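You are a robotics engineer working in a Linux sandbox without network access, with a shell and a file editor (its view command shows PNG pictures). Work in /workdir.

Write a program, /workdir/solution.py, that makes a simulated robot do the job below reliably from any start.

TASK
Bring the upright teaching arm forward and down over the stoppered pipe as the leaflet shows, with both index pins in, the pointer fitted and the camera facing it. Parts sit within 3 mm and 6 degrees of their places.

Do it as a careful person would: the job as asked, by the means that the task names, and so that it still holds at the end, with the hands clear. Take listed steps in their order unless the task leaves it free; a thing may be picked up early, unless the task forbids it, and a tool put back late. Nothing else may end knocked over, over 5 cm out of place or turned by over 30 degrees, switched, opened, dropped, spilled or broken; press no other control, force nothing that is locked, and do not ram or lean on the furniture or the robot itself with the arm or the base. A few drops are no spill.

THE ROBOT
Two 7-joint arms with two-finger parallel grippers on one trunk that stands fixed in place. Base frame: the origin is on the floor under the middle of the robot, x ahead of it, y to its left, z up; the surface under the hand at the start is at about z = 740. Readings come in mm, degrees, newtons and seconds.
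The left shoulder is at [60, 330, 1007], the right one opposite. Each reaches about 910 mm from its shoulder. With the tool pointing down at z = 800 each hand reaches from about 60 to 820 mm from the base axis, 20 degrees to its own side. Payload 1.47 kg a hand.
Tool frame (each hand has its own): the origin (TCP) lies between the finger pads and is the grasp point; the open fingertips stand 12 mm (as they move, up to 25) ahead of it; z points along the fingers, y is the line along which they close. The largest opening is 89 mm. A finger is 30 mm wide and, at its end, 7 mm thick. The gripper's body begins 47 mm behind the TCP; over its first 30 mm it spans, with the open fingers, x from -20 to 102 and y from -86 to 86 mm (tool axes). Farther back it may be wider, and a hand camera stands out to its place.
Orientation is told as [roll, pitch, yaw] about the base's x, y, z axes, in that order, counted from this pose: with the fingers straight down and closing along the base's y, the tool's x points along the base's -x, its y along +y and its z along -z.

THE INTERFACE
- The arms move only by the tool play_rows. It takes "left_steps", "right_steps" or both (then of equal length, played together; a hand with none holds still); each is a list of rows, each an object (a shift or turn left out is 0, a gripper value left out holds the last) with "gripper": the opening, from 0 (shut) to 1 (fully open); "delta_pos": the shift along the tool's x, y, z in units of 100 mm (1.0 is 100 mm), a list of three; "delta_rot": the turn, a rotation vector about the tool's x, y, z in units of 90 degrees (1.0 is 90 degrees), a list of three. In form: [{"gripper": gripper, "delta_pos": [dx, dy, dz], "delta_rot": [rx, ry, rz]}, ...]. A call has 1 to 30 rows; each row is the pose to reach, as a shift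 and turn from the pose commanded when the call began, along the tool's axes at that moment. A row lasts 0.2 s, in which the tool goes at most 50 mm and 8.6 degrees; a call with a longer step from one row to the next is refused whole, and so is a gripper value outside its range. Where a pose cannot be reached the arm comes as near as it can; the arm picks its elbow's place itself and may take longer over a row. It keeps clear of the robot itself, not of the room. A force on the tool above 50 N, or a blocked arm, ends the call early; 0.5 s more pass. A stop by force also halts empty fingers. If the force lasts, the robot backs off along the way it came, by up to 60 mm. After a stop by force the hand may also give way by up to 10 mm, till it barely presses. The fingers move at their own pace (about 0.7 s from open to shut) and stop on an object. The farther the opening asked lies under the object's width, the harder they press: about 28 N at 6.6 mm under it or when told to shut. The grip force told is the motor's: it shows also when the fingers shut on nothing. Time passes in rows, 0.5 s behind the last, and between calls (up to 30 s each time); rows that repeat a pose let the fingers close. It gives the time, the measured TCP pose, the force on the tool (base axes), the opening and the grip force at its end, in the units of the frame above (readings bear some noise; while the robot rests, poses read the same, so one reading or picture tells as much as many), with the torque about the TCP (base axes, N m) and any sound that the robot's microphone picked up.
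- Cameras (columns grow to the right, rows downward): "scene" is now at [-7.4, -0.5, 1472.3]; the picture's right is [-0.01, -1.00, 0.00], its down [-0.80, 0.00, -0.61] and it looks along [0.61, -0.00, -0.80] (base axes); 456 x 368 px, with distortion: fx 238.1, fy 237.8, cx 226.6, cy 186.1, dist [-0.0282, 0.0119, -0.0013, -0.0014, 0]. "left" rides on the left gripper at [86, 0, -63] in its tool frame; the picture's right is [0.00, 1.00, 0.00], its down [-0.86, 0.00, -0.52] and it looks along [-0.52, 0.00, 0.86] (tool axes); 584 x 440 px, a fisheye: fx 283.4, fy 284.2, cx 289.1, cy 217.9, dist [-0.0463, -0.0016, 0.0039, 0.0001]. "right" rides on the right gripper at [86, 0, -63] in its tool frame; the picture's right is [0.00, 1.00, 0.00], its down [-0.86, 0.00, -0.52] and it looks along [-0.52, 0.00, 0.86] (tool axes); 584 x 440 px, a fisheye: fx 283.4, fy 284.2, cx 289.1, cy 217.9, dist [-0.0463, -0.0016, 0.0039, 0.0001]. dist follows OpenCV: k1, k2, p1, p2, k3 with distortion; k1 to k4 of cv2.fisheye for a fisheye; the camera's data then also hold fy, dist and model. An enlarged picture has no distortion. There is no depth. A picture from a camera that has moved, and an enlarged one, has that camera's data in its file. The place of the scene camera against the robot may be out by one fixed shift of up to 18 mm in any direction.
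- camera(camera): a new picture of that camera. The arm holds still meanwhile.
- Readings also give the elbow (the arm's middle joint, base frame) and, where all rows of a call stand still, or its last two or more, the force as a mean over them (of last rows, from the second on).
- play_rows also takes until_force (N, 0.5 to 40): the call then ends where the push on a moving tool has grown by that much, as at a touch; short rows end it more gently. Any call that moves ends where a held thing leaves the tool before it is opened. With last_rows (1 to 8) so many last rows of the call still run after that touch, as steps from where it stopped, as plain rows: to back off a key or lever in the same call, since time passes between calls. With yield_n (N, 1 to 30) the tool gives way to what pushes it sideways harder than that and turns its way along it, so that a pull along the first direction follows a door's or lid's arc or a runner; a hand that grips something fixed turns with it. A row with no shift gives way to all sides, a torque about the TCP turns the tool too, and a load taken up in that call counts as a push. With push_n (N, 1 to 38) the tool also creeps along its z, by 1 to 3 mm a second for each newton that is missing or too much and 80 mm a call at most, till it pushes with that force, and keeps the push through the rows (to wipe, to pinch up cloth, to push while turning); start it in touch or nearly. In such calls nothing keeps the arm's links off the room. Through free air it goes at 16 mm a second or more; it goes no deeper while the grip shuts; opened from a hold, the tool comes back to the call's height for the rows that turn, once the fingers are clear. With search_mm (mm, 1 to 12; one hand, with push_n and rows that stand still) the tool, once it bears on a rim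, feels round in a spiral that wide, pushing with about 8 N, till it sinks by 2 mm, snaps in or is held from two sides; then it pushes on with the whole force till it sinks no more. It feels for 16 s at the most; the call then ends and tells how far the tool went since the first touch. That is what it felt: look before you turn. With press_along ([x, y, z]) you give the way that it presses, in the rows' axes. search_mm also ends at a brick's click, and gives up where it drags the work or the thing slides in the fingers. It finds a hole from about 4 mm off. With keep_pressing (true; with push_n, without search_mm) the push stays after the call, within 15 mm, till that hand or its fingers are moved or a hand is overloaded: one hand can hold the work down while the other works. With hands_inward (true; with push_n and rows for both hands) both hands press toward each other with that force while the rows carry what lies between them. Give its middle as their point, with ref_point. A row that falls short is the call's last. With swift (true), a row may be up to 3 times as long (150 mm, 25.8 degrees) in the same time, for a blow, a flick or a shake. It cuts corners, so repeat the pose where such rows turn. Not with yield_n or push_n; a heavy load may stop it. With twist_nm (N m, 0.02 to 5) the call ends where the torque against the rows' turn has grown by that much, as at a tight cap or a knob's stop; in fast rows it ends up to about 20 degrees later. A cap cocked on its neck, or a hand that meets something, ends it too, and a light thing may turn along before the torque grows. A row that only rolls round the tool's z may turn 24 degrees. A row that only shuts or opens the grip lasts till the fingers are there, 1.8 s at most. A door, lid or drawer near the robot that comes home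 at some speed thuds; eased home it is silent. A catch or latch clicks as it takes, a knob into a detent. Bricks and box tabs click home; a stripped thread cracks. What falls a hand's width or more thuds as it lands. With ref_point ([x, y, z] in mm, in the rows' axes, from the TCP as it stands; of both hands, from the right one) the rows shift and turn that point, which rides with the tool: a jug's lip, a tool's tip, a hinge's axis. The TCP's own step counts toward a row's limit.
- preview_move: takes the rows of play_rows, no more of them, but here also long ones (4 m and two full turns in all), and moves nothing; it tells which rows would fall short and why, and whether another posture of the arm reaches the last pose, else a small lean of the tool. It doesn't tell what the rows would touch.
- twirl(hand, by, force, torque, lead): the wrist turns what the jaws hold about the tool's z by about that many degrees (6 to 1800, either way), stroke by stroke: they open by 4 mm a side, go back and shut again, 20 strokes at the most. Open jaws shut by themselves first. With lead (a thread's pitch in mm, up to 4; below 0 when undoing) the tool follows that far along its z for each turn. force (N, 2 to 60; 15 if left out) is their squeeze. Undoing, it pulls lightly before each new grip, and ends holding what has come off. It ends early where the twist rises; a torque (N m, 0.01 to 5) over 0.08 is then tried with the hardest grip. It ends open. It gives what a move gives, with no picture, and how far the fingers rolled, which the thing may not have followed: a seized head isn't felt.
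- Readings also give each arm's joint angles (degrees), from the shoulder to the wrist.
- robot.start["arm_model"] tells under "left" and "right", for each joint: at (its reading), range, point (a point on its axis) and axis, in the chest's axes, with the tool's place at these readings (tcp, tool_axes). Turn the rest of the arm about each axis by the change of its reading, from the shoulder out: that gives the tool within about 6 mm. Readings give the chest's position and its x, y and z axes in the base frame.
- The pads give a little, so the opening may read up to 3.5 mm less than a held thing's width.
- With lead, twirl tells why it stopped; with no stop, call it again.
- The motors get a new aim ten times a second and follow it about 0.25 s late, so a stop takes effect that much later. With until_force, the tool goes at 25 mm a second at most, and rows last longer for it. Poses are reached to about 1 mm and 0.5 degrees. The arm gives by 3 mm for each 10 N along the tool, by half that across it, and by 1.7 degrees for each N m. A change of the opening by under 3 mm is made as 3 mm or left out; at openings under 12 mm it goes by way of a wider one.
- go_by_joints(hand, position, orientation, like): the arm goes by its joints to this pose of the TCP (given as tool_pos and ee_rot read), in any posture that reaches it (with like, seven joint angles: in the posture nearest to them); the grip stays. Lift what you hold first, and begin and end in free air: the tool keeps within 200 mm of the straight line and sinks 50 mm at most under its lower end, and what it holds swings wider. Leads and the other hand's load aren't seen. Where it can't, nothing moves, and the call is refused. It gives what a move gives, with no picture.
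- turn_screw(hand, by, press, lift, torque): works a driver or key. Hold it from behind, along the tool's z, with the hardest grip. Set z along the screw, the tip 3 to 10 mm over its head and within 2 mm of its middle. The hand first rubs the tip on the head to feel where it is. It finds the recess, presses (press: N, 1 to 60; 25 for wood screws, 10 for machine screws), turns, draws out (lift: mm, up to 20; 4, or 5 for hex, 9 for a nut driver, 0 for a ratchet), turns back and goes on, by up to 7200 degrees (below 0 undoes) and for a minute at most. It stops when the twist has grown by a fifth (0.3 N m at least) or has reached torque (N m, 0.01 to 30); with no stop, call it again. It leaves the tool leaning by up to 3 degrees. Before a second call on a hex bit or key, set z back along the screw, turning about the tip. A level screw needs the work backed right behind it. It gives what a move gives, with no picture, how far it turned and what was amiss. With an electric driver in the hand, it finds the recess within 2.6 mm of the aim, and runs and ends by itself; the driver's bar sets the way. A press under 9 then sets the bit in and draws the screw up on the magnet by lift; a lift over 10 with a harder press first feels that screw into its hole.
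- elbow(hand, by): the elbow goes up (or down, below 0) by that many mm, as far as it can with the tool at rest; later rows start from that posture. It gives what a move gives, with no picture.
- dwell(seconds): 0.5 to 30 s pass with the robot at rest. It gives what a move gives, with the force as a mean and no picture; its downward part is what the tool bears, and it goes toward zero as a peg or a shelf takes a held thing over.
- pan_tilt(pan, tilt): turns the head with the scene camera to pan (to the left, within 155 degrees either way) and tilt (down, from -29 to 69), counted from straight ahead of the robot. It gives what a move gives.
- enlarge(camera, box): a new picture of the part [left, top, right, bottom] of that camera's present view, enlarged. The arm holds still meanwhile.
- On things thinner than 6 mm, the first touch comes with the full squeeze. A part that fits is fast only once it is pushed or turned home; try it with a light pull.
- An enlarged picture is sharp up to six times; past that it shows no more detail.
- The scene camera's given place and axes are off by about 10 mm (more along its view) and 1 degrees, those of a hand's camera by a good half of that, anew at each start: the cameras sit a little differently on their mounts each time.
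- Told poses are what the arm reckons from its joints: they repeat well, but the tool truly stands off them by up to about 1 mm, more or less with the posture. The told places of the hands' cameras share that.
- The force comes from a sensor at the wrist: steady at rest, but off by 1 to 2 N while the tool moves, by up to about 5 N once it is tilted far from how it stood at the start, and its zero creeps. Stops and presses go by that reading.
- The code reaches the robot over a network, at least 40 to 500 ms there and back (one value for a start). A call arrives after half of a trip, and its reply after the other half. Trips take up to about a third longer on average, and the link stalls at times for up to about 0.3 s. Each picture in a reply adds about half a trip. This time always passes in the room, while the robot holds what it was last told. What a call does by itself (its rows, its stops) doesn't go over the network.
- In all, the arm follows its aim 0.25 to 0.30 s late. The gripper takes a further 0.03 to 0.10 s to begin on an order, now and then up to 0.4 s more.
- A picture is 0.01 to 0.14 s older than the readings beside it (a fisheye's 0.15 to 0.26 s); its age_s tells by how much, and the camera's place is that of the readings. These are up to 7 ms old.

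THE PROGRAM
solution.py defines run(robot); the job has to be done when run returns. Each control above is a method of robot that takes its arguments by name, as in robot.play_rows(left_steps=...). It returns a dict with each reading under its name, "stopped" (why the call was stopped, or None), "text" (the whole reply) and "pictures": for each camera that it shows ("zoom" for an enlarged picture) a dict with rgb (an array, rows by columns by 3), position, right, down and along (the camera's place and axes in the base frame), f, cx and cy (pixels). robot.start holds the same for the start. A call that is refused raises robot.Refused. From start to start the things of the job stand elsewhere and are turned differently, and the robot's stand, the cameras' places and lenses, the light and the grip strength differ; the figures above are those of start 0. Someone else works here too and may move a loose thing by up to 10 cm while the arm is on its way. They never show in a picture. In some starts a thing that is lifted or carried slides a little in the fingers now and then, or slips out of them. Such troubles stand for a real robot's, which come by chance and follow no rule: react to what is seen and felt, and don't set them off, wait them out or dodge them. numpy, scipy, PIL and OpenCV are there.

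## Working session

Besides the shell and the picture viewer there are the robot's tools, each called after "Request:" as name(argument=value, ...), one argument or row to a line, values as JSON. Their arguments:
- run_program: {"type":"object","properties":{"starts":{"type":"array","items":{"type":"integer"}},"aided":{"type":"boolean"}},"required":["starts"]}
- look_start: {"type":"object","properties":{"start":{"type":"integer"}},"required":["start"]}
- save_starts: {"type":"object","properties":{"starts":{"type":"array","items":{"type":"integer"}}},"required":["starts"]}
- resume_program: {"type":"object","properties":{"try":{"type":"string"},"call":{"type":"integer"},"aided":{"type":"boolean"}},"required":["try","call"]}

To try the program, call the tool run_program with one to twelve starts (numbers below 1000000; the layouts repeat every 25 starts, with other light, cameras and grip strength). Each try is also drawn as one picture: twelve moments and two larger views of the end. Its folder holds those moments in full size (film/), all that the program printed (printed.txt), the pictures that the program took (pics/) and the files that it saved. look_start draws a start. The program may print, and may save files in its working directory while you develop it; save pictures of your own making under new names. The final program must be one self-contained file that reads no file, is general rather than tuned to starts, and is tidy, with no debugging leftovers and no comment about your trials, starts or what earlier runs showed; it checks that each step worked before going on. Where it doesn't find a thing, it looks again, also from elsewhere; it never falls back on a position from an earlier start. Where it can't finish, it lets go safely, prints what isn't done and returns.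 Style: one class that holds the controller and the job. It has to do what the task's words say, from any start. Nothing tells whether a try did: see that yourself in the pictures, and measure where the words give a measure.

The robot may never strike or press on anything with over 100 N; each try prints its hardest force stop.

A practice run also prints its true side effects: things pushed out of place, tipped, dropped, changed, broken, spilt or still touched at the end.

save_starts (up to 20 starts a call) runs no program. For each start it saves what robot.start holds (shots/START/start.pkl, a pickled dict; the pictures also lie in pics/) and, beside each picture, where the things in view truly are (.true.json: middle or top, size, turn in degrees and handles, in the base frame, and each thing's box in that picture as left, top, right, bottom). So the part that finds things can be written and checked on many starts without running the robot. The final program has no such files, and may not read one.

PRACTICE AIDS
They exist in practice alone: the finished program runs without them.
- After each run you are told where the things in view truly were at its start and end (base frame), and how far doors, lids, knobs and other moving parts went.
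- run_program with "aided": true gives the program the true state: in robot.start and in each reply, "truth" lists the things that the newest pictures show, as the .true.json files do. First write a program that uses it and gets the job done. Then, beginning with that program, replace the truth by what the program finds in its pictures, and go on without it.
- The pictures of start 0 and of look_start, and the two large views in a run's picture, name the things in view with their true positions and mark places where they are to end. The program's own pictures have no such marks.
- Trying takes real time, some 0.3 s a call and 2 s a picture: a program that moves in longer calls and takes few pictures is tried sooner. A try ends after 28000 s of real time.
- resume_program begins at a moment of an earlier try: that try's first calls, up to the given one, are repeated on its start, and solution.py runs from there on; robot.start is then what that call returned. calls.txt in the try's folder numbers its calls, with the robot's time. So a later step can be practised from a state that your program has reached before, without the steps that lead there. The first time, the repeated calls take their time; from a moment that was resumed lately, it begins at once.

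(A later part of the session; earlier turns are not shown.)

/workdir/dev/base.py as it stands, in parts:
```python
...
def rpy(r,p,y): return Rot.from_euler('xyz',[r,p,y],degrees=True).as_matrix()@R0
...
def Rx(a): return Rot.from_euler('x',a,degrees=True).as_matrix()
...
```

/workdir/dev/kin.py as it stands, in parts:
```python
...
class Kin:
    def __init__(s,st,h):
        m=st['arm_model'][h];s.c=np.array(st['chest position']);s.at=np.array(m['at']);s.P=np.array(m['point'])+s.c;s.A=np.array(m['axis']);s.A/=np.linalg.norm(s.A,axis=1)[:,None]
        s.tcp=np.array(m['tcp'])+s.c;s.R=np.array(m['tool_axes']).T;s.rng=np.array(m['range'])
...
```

```bash
cd /workdir
mkdir -p src; cat > src/a_head.py <<'E'
"""Sets up the teaching arm as its leaflet shows.

Order of work: pipe, stopper, upper arm, forearm, wrist, two index pins, pointer, mast camera.
Things are found by fitting their outlines to the hand cameras' pictures, and every route is
played through on a model of the arm before it is driven. Lengths are mm, angles degrees.
"""
import cv2
import numpy as np
from scipy.optimize import least_squares
from scipy.spatial import ConvexHull
from scipy.spatial.transform import Rotation

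X, Y, Z = np.eye(3)


def turn(axis, angle):
    """Rotation matrix about a unit axis."""
    x, y, z = axis
    k = np.array([[0, -z, y], [z, 0, -x], [-y, x, 0]])
    a = np.radians(angle)
    return np.eye(3) + np.sin(a) * k + (1 - np.cos(a)) * k @ k


def pose(place=(0, 0, 0), axes=np.eye(3)):
    """4 x 4 transform."""
    t = np.eye(4)
    t[:3, :3], t[:3, 3] = axes, place
    return t


def nudge(six):
    """Transform of a shift and a rotation vector."""
    return pose(six[:3], Rotation.from_rotvec(six[3:6], degrees=True).as_matrix())


def apply(t, points):
    return np.asarray(points, float) @ t[:3, :3].T + t[:3, 3]


def moved(t, shapes):
    return [(apply(t, corners), colour) for corners, colour in shapes]


def box(xs, ys, zs):
    return np.array([(x, y, z) for x in xs for y in ys for z in zs], float)


def drum(radius, ends, axis=2, at=(0, 0), sides=20):
    """Corners of a prism along a coordinate axis; with one end, of a flat disc."""
    a = np.arange(sides) * 2 * np.pi / sides
    radii = np.broadcast_to(radius, len(ends))
    rims = [np.insert(np.c_[at[0] + r * np.cos(a), at[1] + r * np.sin(a)], axis, end, axis=1)
            for r, end in zip(radii, ends)]
    return np.vstack(rims)


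E
cat > dev/eng.py <<'E'
exec(open('/workdir/src/a_head.py').read())
import pickle,time
TINTS={'dark':(-1/3,-1/3,-1/3),'yellow':(1,0,-1),'red':(1,-1,0),'green':(0,1,-1),'blue':(-1,0,1),'cyan':(-1,1,0)}
def lens(pic,mount=None):
    t=pose(pic['position'],np.array([pic['right'],pic['down'],pic['along']]).T)
    return t if mount is None else t@nudge(mount)
def proj(pic,eye,P):
    x,y,z=((P-eye[:3,3])@eye[:3,:3]).T
    if pic.get('model')=='fisheye':
        r=np.hypot(x,y)+1e-9;a=np.arctan2(r,z);k=a*np.polyval([*pic['dist'][::-1],1],a*a)/r
    else:k=1/np.maximum(z,1e-3)
    return np.c_[pic['f']*x*k+pic['cx'],pic.get('fy',pic['f'])*y*k+pic['cy']]
def planes(c):
    if len(c)<6 or np.linalg.svd(c-c.mean(0),compute_uv=False)[2]<1e-6:return None
    return np.unique(ConvexHull(c).equations.round(5),axis=0)
def hidden(o,P,eq,margin=0.5,short=4):
    d=P-o;L=np.linalg.norm(d,axis=1);a=eq[:,:3]@o+eq[:,3]-margin;b=(d/L[:,None])@eq[:,:3].T
    t=-a/np.where(abs(b)<1e-9,1e-9,b)
    return np.maximum(np.where(b<0,t,-np.inf).max(1),0)<np.minimum(np.where(b>=0,t,np.inf).min(1),L-short)
def tip(op): return np.interp(op,[0,13,27,45,67,89],[25,25.5,25.4,23.8,19.8,12.5])
def hand_shapes(op):
    t=tip(op);o=op/2;S=[(box((-22,33),(-54,54),(-150,-44)),None)]
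    for s in(-1,1):
        S+=[(box((-15,15),(s*o,s*(o+7.5)),(t-48,t)),None),(box((-15,15),(s*o,s*(o+14)),(t-50,t-10)),None),
            (np.vstack([box((-15,15),(s*o,s*(o+16)),(t-40,)),box((-15,15),(s*o*.5,s*(o*.8+56)),(t-62,t-75))]),None)]
    return S
def outline(pic,eye,shapes,blockers,gap=7):
    o=eye[:3,3];I=[];J=[];T=[];K=[];base=0;H,W=pic['rgb'].shape[:2]
    for k,(c,col) in enumerate(shapes):
        if col:
            d=c-o;w=d.mean(0);dist=np.linalg.norm(w);w/=dist;u=np.cross(w,eye[:3,1]);u/=np.linalg.norm(u)
            if (d@w).min()>5:
                flat=np.c_[d@-u,d@np.cross(u,w)]/(d@w)[:,None]
                i=cv2.convexHull((flat*1000).astype(np.float32),returnPoints=False).ravel();j=np.roll(i,-1)
                run=np.r_[0,np.cumsum(np.linalg.norm(flat[j]-flat[i],axis=1))]*pic['f']
                s=np.arange(gap/2,run[-1],max(gap,run[-1]/200));e=np.searchsorted(run,s)-1
                I+=[i[e]+base];J+=[j[e]+base];T+=[(s-run[e])/(run[e+1]-run[e])];K+=[np.full(len(s),k)]
        base+=len(c)
    I,J,T,K=map(np.concatenate,(I,J,T,K));V=np.vstack([c for c,_ in shapes])
    P=V[I]+T[:,None]*(V[J]-V[I]);uv=proj(pic,eye,P);tg=proj(pic,eye,P+1e-3*(V[J]-V[I]))-uv
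    n=np.c_[tg[:,1],-tg[:,0]]/(np.linalg.norm(tg,axis=1)[:,None]+1e-12)
    ok=(uv>4).all(1)&(uv<(W-5,H-5)).all(1)
    if pic.get('model')=='fisheye':ok&=np.hypot(uv[:,0]-pic['cx'],uv[:,1]-pic['cy'])<.92*pic['f']
    for k,eq in blockers:
        m=np.flatnonzero(ok&(K!=k));ok[m]=~hidden(o,P[m],eq)
    size=np.linalg.norm(P-o,axis=1)/pic['f']
    return dict(i=I[ok],j=J[ok],t=T[ok],k=K[ok],uv=uv[ok],n=n[ok],size=size[ok])
def edges(pic,o,shapes,reach):
    if 'soft' not in pic:pic['soft']=cv2.GaussianBlur(pic['rgb'].astype(np.float32),(0,0),.6)
    R=np.maximum(reach/o['size'],1.5);L=int(R.max()*2+8);s=np.arange(-L,L+1)*.5
    uv,n=o['uv'],o['n'];tg=n[:,::-1]*(1,-1)
    prof=0
    for w in(-1.5,0,1.5):
        q=((uv+w*tg)[:,None]+s[None,:,None]*n[:,None]).astype(np.float32)
        prof=prof+cv2.remap(pic['soft'],q[...,0],q[...,1],cv2.INTER_LINEAR,borderMode=cv2.BORDER_REPLICATE)/3
    lg=np.log(prof+12);st=lg[:,:-6]-lg[:,6:];s=s[3:-3]
    w=np.array([TINTS.get(shapes[k][1],(0,0,0)) for k in o['k']]);g=np.einsum('nsc,nc->ns',st,w)
    anyc=~w.any(1);g[anyc]=abs(st[anyc]).max(2)
    peak=(g>=np.roll(g,1,1))&(g>=np.roll(g,-1,1))&(abs(s)<=R[:,None])
    b=np.argmax(np.where(peak,g*np.exp(-.7*(s/R[:,None])**2),-1),1);r=np.arange(len(b))
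    good=peak[r,b]&(g[r,b]>.13)
    lin=prof[:,2:-4]-prof[:,4:-2];dirn=(prof[:,:-6]-prof[:,6:])[r,b]
    m=np.maximum(np.einsum('nsc,nc->ns',lin,dirn),0);at=s[b]
    for _ in range(3):
        ww=m**2*np.exp(-((s-at[:,None])/2)**2/2)+1e-9*(s==s[b][:,None]);at=(ww*s).sum(1)/ww.sum(1)
    return at,good
def fit(pics,build,x0,sig,reaches=(6,3,1.5,.8),mount=None,extra=[],dbg=None):
    x0=np.array(x0,float);x=x0.copy();sig=np.array(sig,float)
    hb=[[(-1,planes(c)) for c,_ in moved(pose(*p['tool']),hand_shapes(p.get('op',88.9)))] for p in pics]
    for reach in reaches:
        S=build(x);bl=[(k,planes(c)) for k,(c,_) in enumerate(S+extra)];bl=[b for b in bl if b[1] is not None]
        O=[];tot=0
        for p,h in zip(pics,hb):
            o=outline(p,lens(p,mount(x,p)),S,bl+h);tot+=len(o['t'])
            if not len(o['t']):continue
            at,good=edges(p,o,S,reach);o['hit']=o['uv']+at[:,None]*o['n'];o['pic']=p;o['good']=good;O.append(o)
        def res(x):
            V=np.vstack([c for c,_ in build(x)]);r=[]
            for o in O:
                P=V[o['i']]+o['t'][:,None]*(V[o['j']]-V[o['i']])
                r.append(((proj(o['pic'],lens(o['pic'],mount(x,o['pic'])),P)-o['hit'])*o['n']).sum(1)*o['size'])
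            return np.concatenate(r)
        good=np.concatenate([o['good'] for o in O]);size=np.concatenate([o['size'] for o in O])
        sc=np.maximum(reach/4,.5*size)
        r0=res(x);J=np.array([(res(x+d)-r0)/.01 for d in np.eye(len(x))*.01]).T;d=np.zeros(len(x))
        for _ in range(12):
            r=r0+J@d;w=good/(1+(r/sc)**2)**2/np.maximum(size,.15)**2/10
            H=J.T@(w[:,None]*J)+np.diag(sig**-2.);d=np.linalg.solve(H,-J.T@(w*r0)-(x-x0)/sig**2)
        x=x+d
    r=r0+J@d;inl=good&(abs(r)<np.maximum(.4,.7*size))
    if dbg is not None:dbg.update(O=O,r=r,inl=inl,sd=np.sqrt(np.diag(np.linalg.inv(H))),k=np.concatenate([o['k'] for o in O]))
    return x,inl.mean()
def draw(dbg,idx,sc=1):
    a=np.cumsum([0]+[len(o['t']) for o in dbg['O']]);out=[]
    for i in idx:
        o=dbg['O'][i];im=cv2.resize(o['pic']['rgb'],None,fx=sc,fy=sc);inl=dbg['inl'][a[i]:a[i+1]]
        for u,g in zip(o['uv'],inl):cv2.circle(im,tuple(((u+.5)*sc-.5).round().astype(int).tolist()),1,(0,255,0) if g else(255,0,255),-1)
        out.append(im[::-1,::-1])
    return out
def tile(f,ims,cols):
    h=max(i.shape[0] for i in ims);w=max(i.shape[1] for i in ims);M=np.zeros((-(-len(ims)//cols)*h,cols*w,3),np.uint8)
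    for k,i in enumerate(ims):M[k//cols*h:k//cols*h+i.shape[0],k%cols*w:k%cols*w+i.shape[1]]=i
    cv2.imwrite(f,M[...,::-1])
E
cat > dev/k1.py <<'E'
exec(open('/workdir/dev/eng.py').read())
L=pickle.load(open('runs/004_start0/log.pkl','rb'))
D=dict(gw=1.4,sr=5,sh=15.5,rr=22,rh=18,ry=-164.7,sx=45,sy=-216,sw=12,st=30,fx=-22,dr=42,hr=12,hx=-24,br=31.5,yr=7.5,ex=11,ebr=31.5,rhr=13,rhx=-14,uw=20,ux=-11,fw=16,fx0=22,fx1=42,tr=12,t0=-12,t1=34,b0=24,b1=32,bdr=12.5,tt=38,t_0=33,t_1=38)
names=list(D)
def kit(d):
    S=[(box((-70,70),(-240,60),(0,12)),None),(box((-69.7,69.7),(-240,60),(12,)),'red')]
    S+=[(box((x-d['gw'],x+d['gw']),(-240,60),(12.1,)),'dark') for x in(-50,-25,0,25,50)]
    S+=[(drum(d['sr'],(12,d['sh']),at=a,sides=12),'dark') for a in((-60,50),(-60,-230),(60,50),(60,-150))]
    S+=[(drum(d['rr'],(12,d['rh']),at=(0,d['ry'])),'dark'),(box((d['sx']-d['sw'],d['sx']+d['sw']),(d['sy']-d['sw'],d['sy']+d['sw']),(12,d['st'])),'blue')]
    S+=[(drum(42,(12,17)),None),(drum(36,(17,33)),None),(drum(d['tt'],(d['t_0'],d['t_1'])),'red')]
    sh=pose((0,0,82));el=pose((0,0,192));wr=pose((0,0,292))
    S+=moved(sh,[(drum(d['dr'],(d['fx'],-12),0,sides=24),'any'),(drum(d['hr'],(d['hx'],d['fx']),0),'dark'),(drum(26,(12,22),0),None),(drum(18,(22,50),0),None)])
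    S+=moved(sh@pose(axes=turn(X,40)),[(drum(d['yr'],(d['fx']-.4,),0,(0,d['br'])),'yellow')])
    S+=moved(sh,[(np.vstack([drum(d['uw'],(d['ux'],11),0),drum(d['uw'],(d['ux'],11),0,(0,110))]),'any')])
    S+=moved(el,[(drum(d['rhr'],(d['rhx'],-11),0),'red'),(drum(d['dr'],(d['ex'],21),0,sides=24),'any'),(np.vstack([drum(d['fw'],(d['fx0'],d['fx1']),0),drum(d['fw'],(d['fx0'],d['fx1']),0,(0,100))]),'any'),(drum(15,(42,56),0),None)])
    S+=moved(el@pose(axes=turn(X,70)),[(drum(d['yr'],(d['ex']-.4,),0,(0,d['ebr'])),'yellow')])
    S+=moved(wr,[(drum(d['tr'],(d['t0'],d['t1'])),'dark'),(drum(d['bdr'],(d['b0'],d['b1'])),'red')])
    return S
nP=len([p for p in L if p.get('model')]);n=-1
for p in L:
    n+=bool(p.get('model'));p['n']=n
def mount(x,p):
    m=x[6:12] if p['hand']=='left' else x[12:18]
    return m+(x[18+len(D)+6*p['n']:][:6] if len(x)>18+len(D) else 0)
def build(x): return moved(pose((623,110,740))@nudge(x[:6]),kit(dict(zip(names,x[18:])) if len(x)>18 else D))
t=time.time();dbg={}
x,s=fit([p for p in L if p.get('model')],build,np.zeros(18),[10,10,10,.01,.01,2]+[4,4,4,.5,.5,.5]*2,(10,6,3,1.5,.8),mount,dbg=dbg);print(x.round(2),s,time.time()-t)
x,s=fit(L,build,np.r_[x,list(D.values()),np.zeros(6*nP)],[10,10,10,.01,.01,2]+[4,4,4,.5,.5,.5]*2+[2]*len(D)+[.5,.5,.5,.1,.1,.1]*nP,(3,2,1.5,1,.8),mount,dbg=dbg);print(x[:18].round(2),s,time.time()-t)
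print({k:float(round(v,2)) for k,v in zip(names,x[18:])});print(x[18+len(D):].reshape(-1,6).round(2))
pickle.dump((x[6:12],x[12:18]),open('dev/he0b.pkl','wb'))
tile('m.png',draw(dbg,[5,6,7,8,35,39],.85),3)
E
python3 dev/k1.py
```

```text
[-0.04 -1.14  1.26  0.   -0.    0.1   0.31 -2.26  2.55  0.35  0.11 -0.3
  2.19  0.74 -2.85  0.01  0.3   0.29] 0.6750078198310916 1.016937017440796
[-0.91 -1.73 -0.29  0.   -0.    0.19 -1.28 -3.31  4.63  0.67  0.22 -0.53
  1.57  0.3  -1.66  0.09  0.34  0.25] 0.7439467812577473 9.247371912002563
{'gw': 1.47, 'sr': 4.96, 'sh': 15.57, 'rr': 21.99, 'rh': 19.57, 'ry': -164.76, 'sx': 45.05, 'sy': -215.1, 'sw': 11.85, 'st': 29.76, 'fx': -22.03, 'dr': 41.15, 'hr': 11.64, 'hx': -25.46, 'br': 30.06, 'yr': 7.53, 'ex': 11.42, 'ebr': 30.04, 'rhr': 12.88, 'rhx': -14.01, 'uw': 19.33, 'ux': -10.81, 'fw': 16.18, 'fx0': 21.97, 'fx1': 42.09, 'tr': 11.95, 't0': -11.74, 't1': 33.41, 'b0': 24.01, 'b1': 28.37, 'bdr': 12.54, 'tt': 36.19, 't_0': 35.91, 't_1': 40.88}
[[ 0.03  0.26  0.27 -0.03 -0.05  0.02]
 [ 0.35 -0.42  0.28  0.02  0.03  0.02]
 [ 0.31 -0.1  -0.   -0.02  0.02 -0.04]
 [ 0.75  0.15  0.04 -0.02 -0.    0.04]
 [-0.22 -0.35  0.    0.02  0.04 -0.  ]
 [-0.48  0.19 -0.26  0.02 -0.02 -0.01]
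 [-0.75  0.25 -0.31  0.03 -0.   -0.04]
 [-0.15 -0.27 -0.22  0.04 -0.01 -0.06]
 [-0.32 -0.32 -0.02  0.05 -0.08  0.  ]
 [-0.22  0.14  0.07 -0.07 -0.09 -0.04]
 [ 0.06  0.13  0.14 -0.04  0.03 -0.02]
 [ 0.54  0.14  0.1   0.04  0.02  0.03]
 [ 0.08  0.18 -0.05 -0.02  0.13  0.09]]
```

View /workdir/m.png

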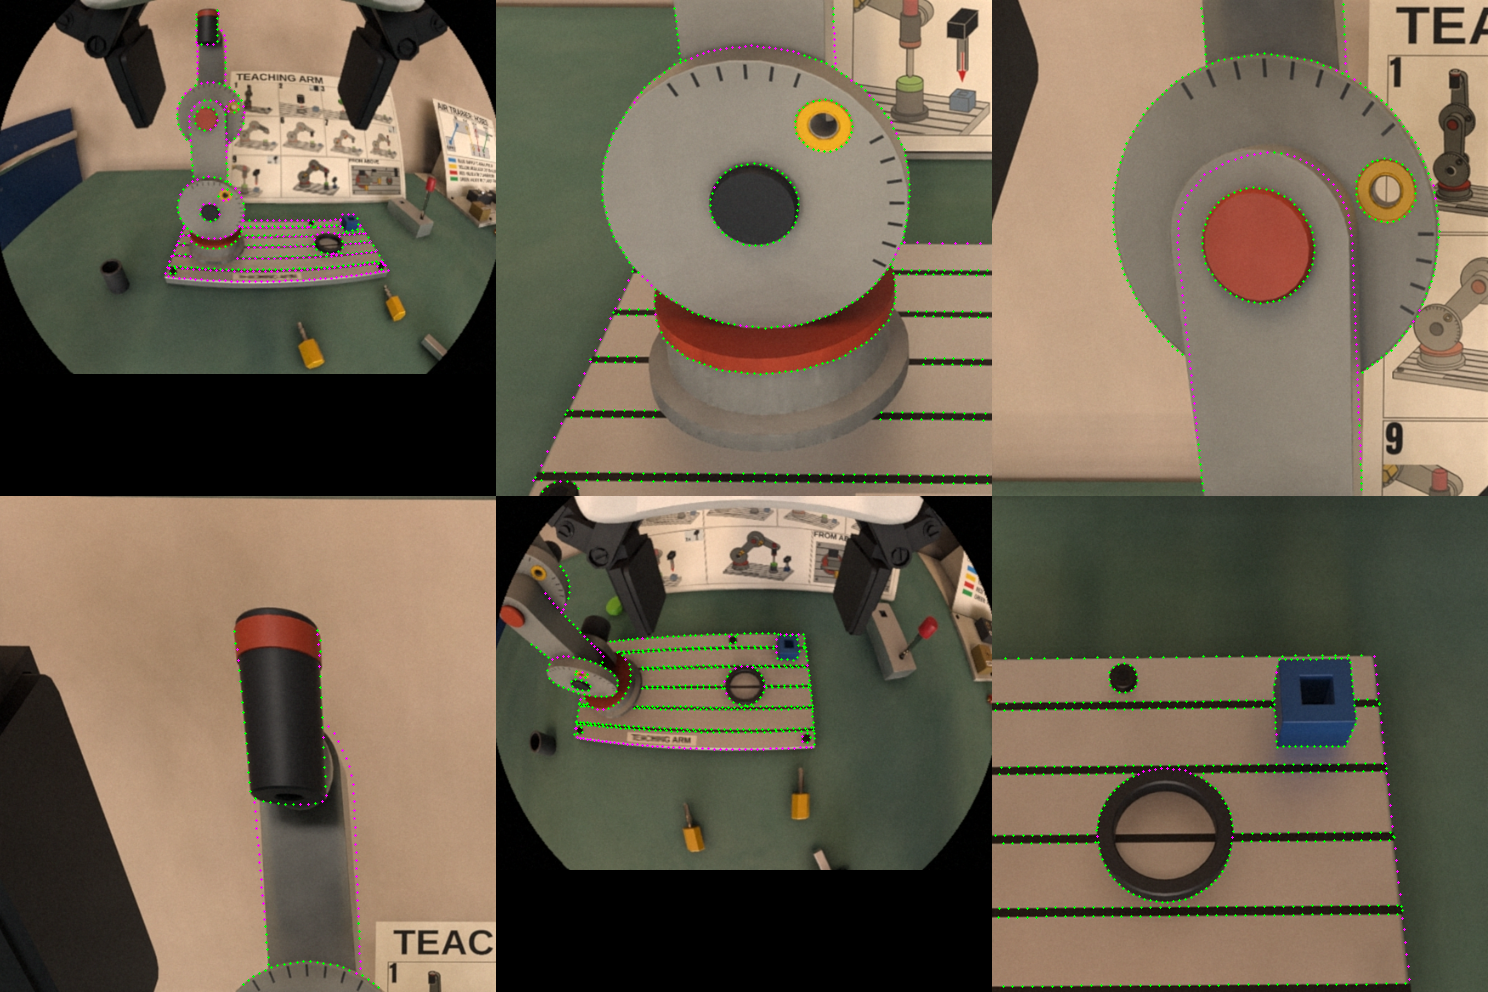

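```bash
cd /workdir; ls -la . dev src runs shots | head -120; cat src/a_head.py
```

```text
.:
total 3236
drwxr-xr-x  8 agent agent    4096 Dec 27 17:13 .
drwxr-xr-x 22 root  root     4096 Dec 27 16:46 ..
drwxr-xr-x  2 agent agent    4096 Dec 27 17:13 dev
-rw-r--r--  1 agent agent 1861068 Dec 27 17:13 m.png
-rw-r--r--  1 agent agent 1393262 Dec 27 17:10 m2.png
-rw-r--r--  1 agent agent     804 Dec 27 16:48 mont.py
drwxr-xr-x  2 agent agent    4096 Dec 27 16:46 pics
drwxr-xr-x 11 agent agent    4096 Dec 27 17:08 runs
drwxr-xr-x 14 agent agent    4096 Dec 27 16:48 shots
-rw-r--r--  1 agent agent    6609 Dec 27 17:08 solution.py
drwxr-xr-x  2 agent agent    4096 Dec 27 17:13 src
drwxr-xr-x  3 agent agent    4096 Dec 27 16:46 start0
-rw-r--r--  1 agent agent     676 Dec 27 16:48 tr.py

dev:
total 92
drwxr-xr-x 2 agent agent 4096 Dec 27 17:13 .
drwxr-xr-x 8 agent agent 4096 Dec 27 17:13 ..
-rw-r--r-- 1 agent agent 1597 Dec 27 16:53 ba.py
-rw-r--r-- 1 agent agent 5097 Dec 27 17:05 base.py
-rw-r--r-- 1 agent agent  535 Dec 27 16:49 e1.py
-rw-r--r-- 1 agent agent  999 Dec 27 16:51 e2.py
-rw-r--r-- 1 agent agent 1465 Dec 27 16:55 e3.py
-rw-r--r-- 1 agent agent 1214 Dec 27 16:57 e4.py
-rw-r--r-- 1 agent agent 2239 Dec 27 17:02 e5.py
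-rw-r--r-- 1 agent agent 1615 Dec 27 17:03 e6.py
-rw-r--r-- 1 agent agent 1171 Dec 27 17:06 e7.py
-rw-r--r-- 1 agent agent 1512 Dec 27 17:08 e8.py
-rw-r--r-- 1 agent agent 6268 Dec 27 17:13 eng.py
-rw-r--r-- 1 agent agent 2089 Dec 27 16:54 geo.py
-rw-r--r-- 1 agent agent  293 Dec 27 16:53 he0.pkl
-rw-r--r-- 1 agent agent  276 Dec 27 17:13 he0b.pkl
-rw-r--r-- 1 agent agent 2690 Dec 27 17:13 k1.py
-rw-r--r-- 1 agent agent 1724 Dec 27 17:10 kin.py
-rw-r--r-- 1 agent agent 1271 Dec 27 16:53 o1.py
-rw-r--r-- 1 agent agent  506 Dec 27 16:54 o2.py
-rw-r--r-- 1 agent agent  406 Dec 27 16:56 o3.py

runs:
total 44
drwxr-xr-x 11 agent agent 4096 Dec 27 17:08 .
drwxr-xr-x  8 agent agent 4096 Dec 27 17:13 ..
drwxr-xr-x  4 agent agent 4096 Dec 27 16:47 001_start0
drwxr-xr-x  4 agent agent 4096 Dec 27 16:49 003_start0
drwxr-xr-x  4 agent agent 4096 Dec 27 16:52 004_start0
drwxr-xr-x  4 agent agent 4096 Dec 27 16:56 005_start0
drwxr-xr-x  4 agent agent 4096 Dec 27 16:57 006_start0
drwxr-xr-x  4 agent agent 4096 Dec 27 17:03 007_start0
drwxr-xr-x  4 agent agent 4096 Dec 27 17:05 008_start0
drwxr-xr-x  4 agent agent 4096 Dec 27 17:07 009_start0
drwxr-xr-x  4 agent agent 4096 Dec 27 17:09 010_start0

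shots:
total 56
drwxr-xr-x 14 agent agent 4096 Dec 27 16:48 .
drwxr-xr-x  8 agent agent 4096 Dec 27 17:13 ..
drwxr-xr-x  3 agent agent 4096 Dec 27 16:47 0
drwxr-xr-x  3 agent agent 4096 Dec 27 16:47 1
drwxr-xr-x  3 agent agent 4096 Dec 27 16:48 10
drwxr-xr-x  3 agent agent 4096 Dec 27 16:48 11
drwxr-xr-x  3 agent agent 4096 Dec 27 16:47 2
drwxr-xr-x  3 agent agent 4096 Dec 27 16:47 3
drwxr-xr-x  3 agent agent 4096 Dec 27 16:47 4
drwxr-xr-x  3 agent agent 4096 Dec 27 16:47 5
drwxr-xr-x  3 agent agent 4096 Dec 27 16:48 6
drwxr-xr-x  3 agent agent 4096 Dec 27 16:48 7
drwxr-xr-x  3 agent agent 4096 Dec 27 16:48 8
drwxr-xr-x  3 agent agent 4096 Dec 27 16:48 9

src:
total 12
drwxr-xr-x 2 agent agent 4096 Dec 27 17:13 .
drwxr-xr-x 8 agent agent 4096 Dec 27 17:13 ..
-rw-r--r-- 1 agent agent 1714 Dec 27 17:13 a_head.py
"""Sets up the teaching arm as its leaflet shows.

Order of work: pipe, stopper, upper arm, forearm, wrist, two index pins, pointer, mast camera.
Things are found by fitting their outlines to the hand cameras' pictures, and every route is
played through on a model of the arm before it is driven. Lengths are mm, angles degrees.
"""
import cv2
import numpy as np
from scipy.optimize import least_squares
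from scipy.spatial import ConvexHull
from scipy.spatial.transform import Rotation

X, Y, Z = np.eye(3)


def turn(axis, angle):
    """Rotation matrix about a unit axis."""
    x, y, z = axis
    k = np.array([[0, -z, y], [z, 0, -x], [-y, x, 0]])
    a = np.radians(angle)
    return np.eye(3) + np.sin(a) * k + (1 - np.cos(a)) * k @ k


def pose(place=(0, 0, 0), axes=np.eye(3)):
    """4 x 4 transform."""
    t = np.eye(4)
    t[:3, :3], t[:3, 3] = axes, place
    return t


def nudge(six):
    """Transform of a shift and a rotation vector."""
    return pose(six[:3], Rotation.from_rotvec(six[3:6], degrees=True).as_matrix())


def apply(t, points):
    return np.asarray(points, float) @ t[:3, :3].T + t[:3, 3]


def moved(t, shapes):
    return [(apply(t, corners), colour) for corners, colour in shapes]


def box(xs, ys, zs):
    return np.array([(x, y, z) for x in xs for y in ys for z in zs], float)


def drum(radius, ends, axis=2, at=(0, 0), sides=20):
    """Corners of a prism along a coordinate axis; with one end, of a flat disc."""
    a = np.arange(sides) * 2 * np.pi / sides
    radii = np.broadcast_to(radius, len(ends))
    rims = [np.insert(np.c_[at[0] + r * np.cos(a), at[1] + r * np.sin(a)], axis, end, axis=1)
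            for r, end in zip(radii, ends)]
    return np.vstack(rims)
```

```bash
cd /workdir; cat dev/eng.py; cat dev/k1.py
```

```text
exec(open('/workdir/src/a_head.py').read())
import pickle,time
TINTS={'dark':(-1/3,-1/3,-1/3),'yellow':(1,0,-1),'red':(1,-1,0),'green':(0,1,-1),'blue':(-1,0,1),'cyan':(-1,1,0)}
def lens(pic,mount=None):
    t=pose(pic['position'],np.array([pic['right'],pic['down'],pic['along']]).T)
    return t if mount is None else t@nudge(mount)
def proj(pic,eye,P):
    x,y,z=((P-eye[:3,3])@eye[:3,:3]).T
    if pic.get('model')=='fisheye':
        r=np.hypot(x,y)+1e-9;a=np.arctan2(r,z);k=a*np.polyval([*pic['dist'][::-1],1],a*a)/r
    else:k=1/np.maximum(z,1e-3)
    return np.c_[pic['f']*x*k+pic['cx'],pic.get('fy',pic['f'])*y*k+pic['cy']]
def planes(c):
    if len(c)<6 or np.linalg.svd(c-c.mean(0),compute_uv=False)[2]<1e-6:return None
    return np.unique(ConvexHull(c).equations.round(5),axis=0)
def hidden(o,P,eq,margin=0.5,short=4):
    d=P-o;L=np.linalg.norm(d,axis=1);a=eq[:,:3]@o+eq[:,3]-margin;b=(d/L[:,None])@eq[:,:3].T
    t=-a/np.where(abs(b)<1e-9,1e-9,b)
    return np.maximum(np.where(b<0,t,-np.inf).max(1),0)<np.minimum(np.where(b>=0,t,np.inf).min(1),L-short)
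def tip(op): return np.interp(op,[0,13,27,45,67,89],[25,25.5,25.4,23.8,19.8,12.5])
def hand_shapes(op):
    t=tip(op);o=op/2;S=[(box((-22,33),(-54,54),(-150,-44)),None)]
    for s in(-1,1):
        S+=[(box((-15,15),(s*o,s*(o+7.5)),(t-48,t)),None),(box((-15,15),(s*o,s*(o+14)),(t-50,t-10)),None),
            (np.vstack([box((-15,15),(s*o,s*(o+16)),(t-40,)),box((-15,15),(s*o*.5,s*(o*.8+56)),(t-62,t-75))]),None)]
    return S
def outline(pic,eye,shapes,blockers,gap=7):
    o=eye[:3,3];I=[];J=[];T=[];K=[];base=0;H,W=pic['rgb'].shape[:2]
    for k,(c,col) in enumerate(shapes):
        if col:
            d=c-o;w=d.mean(0);dist=np.linalg.norm(w);w/=dist;u=np.cross(w,eye[:3,1]);u/=np.linalg.norm(u)
            if (d@w).min()>5:
                flat=np.c_[d@-u,d@np.cross(u,w)]/(d@w)[:,None]
                i=cv2.convexHull((flat*1000).astype(np.float32),returnPoints=False).ravel();j=np.roll(i,-1)
                run=np.r_[0,np.cumsum(np.linalg.norm(flat[j]-flat[i],axis=1))]*pic['f']
                s=np.arange(gap/2,run[-1],max(gap,run[-1]/200));e=np.searchsorted(run,s)-1
                I+=[i[e]+base];J+=[j[e]+base];T+=[(s-run[e])/(run[e+1]-run[e])];K+=[np.full(len(s),k)]
        base+=len(c)
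    I,J,T,K=map(np.concatenate,(I,J,T,K));V=np.vstack([c for c,_ in shapes])
    P=V[I]+T[:,None]*(V[J]-V[I]);uv=proj(pic,eye,P);tg=proj(pic,eye,P+1e-3*(V[J]-V[I]))-uv
    n=np.c_[tg[:,1],-tg[:,0]]/(np.linalg.norm(tg,axis=1)[:,None]+1e-12)
    ok=(uv>4).all(1)&(uv<(W-5,H-5)).all(1)
    if pic.get('model')=='fisheye':ok&=np.hypot(uv[:,0]-pic['cx'],uv[:,1]-pic['cy'])<.92*pic['f']
    for k,eq in blockers:
        m=np.flatnonzero(ok&(K!=k));ok[m]=~hidden(o,P[m],eq)
    size=np.linalg.norm(P-o,axis=1)/pic['f']
    return dict(i=I[ok],j=J[ok],t=T[ok],k=K[ok],uv=uv[ok],n=n[ok],size=size[ok])
def edges(pic,o,shapes,reach):
    if 'soft' not in pic:pic['soft']=cv2.GaussianBlur(pic['rgb'].astype(np.float32),(0,0),.6)
    R=np.maximum(reach/o['size'],1.5);L=int(R.max()*2+8);s=np.arange(-L,L+1)*.5
    uv,n=o['uv'],o['n'];tg=n[:,::-1]*(1,-1)
    prof=0
    for w in(-1.5,0,1.5):
        q=((uv+w*tg)[:,None]+s[None,:,None]*n[:,None]).astype(np.float32)
        prof=prof+cv2.remap(pic['soft'],q[...,0],q[...,1],cv2.INTER_LINEAR,borderMode=cv2.BORDER_REPLICATE)/3
    lg=np.log(prof+12);st=lg[:,:-6]-lg[:,6:];s=s[3:-3]
    w=np.array([TINTS.get(shapes[k][1],(0,0,0)) for k in o['k']]);g=np.einsum('nsc,nc->ns',st,w)
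    anyc=~w.any(1);g[anyc]=abs(st[anyc]).max(2)
    peak=(g>=np.roll(g,1,1))&(g>=np.roll(g,-1,1))&(abs(s)<=R[:,None])
    b=np.argmax(np.where(peak,g*np.exp(-.7*(s/R[:,None])**2),-1),1);r=np.arange(len(b))
    good=peak[r,b]&(g[r,b]>.13)
    lin=prof[:,2:-4]-prof[:,4:-2];dirn=(prof[:,:-6]-prof[:,6:])[r,b]
    m=np.maximum(np.einsum('nsc,nc->ns',lin,dirn),0);at=s[b]
    for _ in range(3):
        ww=m**2*np.exp(-((s-at[:,None])/2)**2/2)+1e-9*(s==s[b][:,None]);at=(ww*s).sum(1)/ww.sum(1)
    return at,good
def fit(pics,build,x0,sig,reaches=(6,3,1.5,.8),mount=None,extra=[],dbg=None):
    x0=np.array(x0,float);x=x0.copy();sig=np.array(sig,float)
    hb=[[(-1,planes(c)) for c,_ in moved(pose(*p['tool']),hand_shapes(p.get('op',88.9)))] for p in pics]
    for reach in reaches:
        S=build(x);bl=[(k,planes(c)) for k,(c,_) in enumerate(S+extra)];bl=[b for b in bl if b[1] is not None]
        O=[];tot=0
        for p,h in zip(pics,hb):
            o=outline(p,lens(p,mount(x,p)),S,bl+h);tot+=len(o['t'])
            if not len(o['t']):continue
            at,good=edges(p,o,S,reach);o['hit']=o['uv']+at[:,None]*o['n'];o['pic']=p;o['good']=good;O.append(o)
        def res(x):
            V=np.vstack([c for c,_ in build(x)]);r=[]
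            for o in O:
                P=V[o['i']]+o['t'][:,None]*(V[o['j']]-V[o['i']])
                r.append(((proj(o['pic'],lens(o['pic'],mount(x,o['pic'])),P)-o['hit'])*o['n']).sum(1)*o['size'])
            return np.concatenate(r)
        good=np.concatenate([o['good'] for o in O]);size=np.concatenate([o['size'] for o in O])
        sc=np.maximum(reach/4,.5*size)
        r0=res(x);J=np.array([(res(x+d)-r0)/.01 for d in np.eye(len(x))*.01]).T;d=np.zeros(len(x))
        for _ in range(12):
            r=r0+J@d;w=good/(1+(r/sc)**2)**2/np.maximum(size,.15)**2/10
            H=J.T@(w[:,None]*J)+np.diag(sig**-2.);d=np.linalg.solve(H,-J.T@(w*r0)-(x-x0)/sig**2)
        x=x+d
    r=r0+J@d;inl=good&(abs(r)<np.maximum(.4,.7*size))
    if dbg is not None:dbg.update(O=O,r=r,inl=inl,sd=np.sqrt(np.diag(np.linalg.inv(H))),k=np.concatenate([o['k'] for o in O]))
    return x,inl.mean()
def draw(dbg,idx,sc=1):
    a=np.cumsum([0]+[len(o['t']) for o in dbg['O']]);out=[]
    for i in idx:
        o=dbg['O'][i];im=cv2.resize(o['pic']['rgb'],None,fx=sc,fy=sc);inl=dbg['inl'][a[i]:a[i+1]]
        for u,g in zip(o['uv'],inl):cv2.circle(im,tuple(((u+.5)*sc-.5).round().astype(int).tolist()),1,(0,255,0) if g else(255,0,255),-1)
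        out.append(im[::-1,::-1])
    return out
def tile(f,ims,cols):
    h=max(i.shape[0] for i in ims);w=max(i.shape[1] for i in ims);M=np.zeros((-(-len(ims)//cols)*h,cols*w,3),np.uint8)
    for k,i in enumerate(ims):M[k//cols*h:k//cols*h+i.shape[0],k%cols*w:k%cols*w+i.shape[1]]=i
    cv2.imwrite(f,M[...,::-1])
exec(open('/workdir/dev/eng.py').read())
L=pickle.load(open('runs/004_start0/log.pkl','rb'))
D=dict(gw=1.4,sr=5,sh=15.5,rr=22,rh=18,ry=-164.7,sx=45,sy=-216,sw=12,st=30,fx=-22,dr=42,hr=12,hx=-24,br=31.5,yr=7.5,ex=11,ebr=31.5,rhr=13,rhx=-14,uw=20,ux=-11,fw=16,fx0=22,fx1=42,tr=12,t0=-12,t1=34,b0=24,b1=32,bdr=12.5,tt=38,t_0=33,t_1=38)
names=list(D)
def kit(d):
    S=[(box((-70,70),(-240,60),(0,12)),None),(box((-69.7,69.7),(-240,60),(12,)),'red')]
    S+=[(box((x-d['gw'],x+d['gw']),(-240,60),(12.1,)),'dark') for x in(-50,-25,0,25,50)]
    S+=[(drum(d['sr'],(12,d['sh']),at=a,sides=12),'dark') for a in((-60,50),(-60,-230),(60,50),(60,-150))]
    S+=[(drum(d['rr'],(12,d['rh']),at=(0,d['ry'])),'dark'),(box((d['sx']-d['sw'],d['sx']+d['sw']),(d['sy']-d['sw'],d['sy']+d['sw']),(12,d['st'])),'blue')]
    S+=[(drum(42,(12,17)),None),(drum(36,(17,33)),None),(drum(d['tt'],(d['t_0'],d['t_1'])),'red')]
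    sh=pose((0,0,82));el=pose((0,0,192));wr=pose((0,0,292))
    S+=moved(sh,[(drum(d['dr'],(d['fx'],-12),0,sides=24),'any'),(drum(d['hr'],(d['hx'],d['fx']),0),'dark'),(drum(26,(12,22),0),None),(drum(18,(22,50),0),None)])
    S+=moved(sh@pose(axes=turn(X,40)),[(drum(d['yr'],(d['fx']-.4,),0,(0,d['br'])),'yellow')])
    S+=moved(sh,[(np.vstack([drum(d['uw'],(d['ux'],11),0),drum(d['uw'],(d['ux'],11),0,(0,110))]),'any')])
    S+=moved(el,[(drum(d['rhr'],(d['rhx'],-11),0),'red'),(drum(d['dr'],(d['ex'],21),0,sides=24),'any'),(np.vstack([drum(d['fw'],(d['fx0'],d['fx1']),0),drum(d['fw'],(d['fx0'],d['fx1']),0,(0,100))]),'any'),(drum(15,(42,56),0),None)])
    S+=moved(el@pose(axes=turn(X,70)),[(drum(d['yr'],(d['ex']-.4,),0,(0,d['ebr'])),'yellow')])
    S+=moved(wr,[(drum(d['tr'],(d['t0'],d['t1'])),'dark'),(drum(d['bdr'],(d['b0'],d['b1'])),'red')])
    return S
nP=len([p for p in L if p.get('model')]);n=-1
for p in L:
    n+=bool(p.get('model'));p['n']=n
def mount(x,p):
    m=x[6:12] if p['hand']=='left' else x[12:18]
    return m+(x[18+len(D)+6*p['n']:][:6] if len(x)>18+len(D) else 0)
def build(x): return moved(pose((623,110,740))@nudge(x[:6]),kit(dict(zip(names,x[18:])) if len(x)>18 else D))
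t=time.time();dbg={}
x,s=fit([p for p in L if p.get('model')],build,np.zeros(18),[10,10,10,.01,.01,2]+[4,4,4,.5,.5,.5]*2,(10,6,3,1.5,.8),mount,dbg=dbg);print(x.round(2),s,time.time()-t)
x,s=fit(L,build,np.r_[x,list(D.values()),np.zeros(6*nP)],[10,10,10,.01,.01,2]+[4,4,4,.5,.5,.5]*2+[2]*len(D)+[.5,.5,.5,.1,.1,.1]*nP,(3,2,1.5,1,.8),mount,dbg=dbg);print(x[:18].round(2),s,time.time()-t)
print({k:float(round(v,2)) for k,v in zip(names,x[18:])});print(x[18+len(D):].reshape(-1,6).round(2))
pickle.dump((x[6:12],x[12:18]),open('dev/he0b.pkl','wb'))
tile('m.png',draw(dbg,[5,6,7,8,35,39],.85),3)
```

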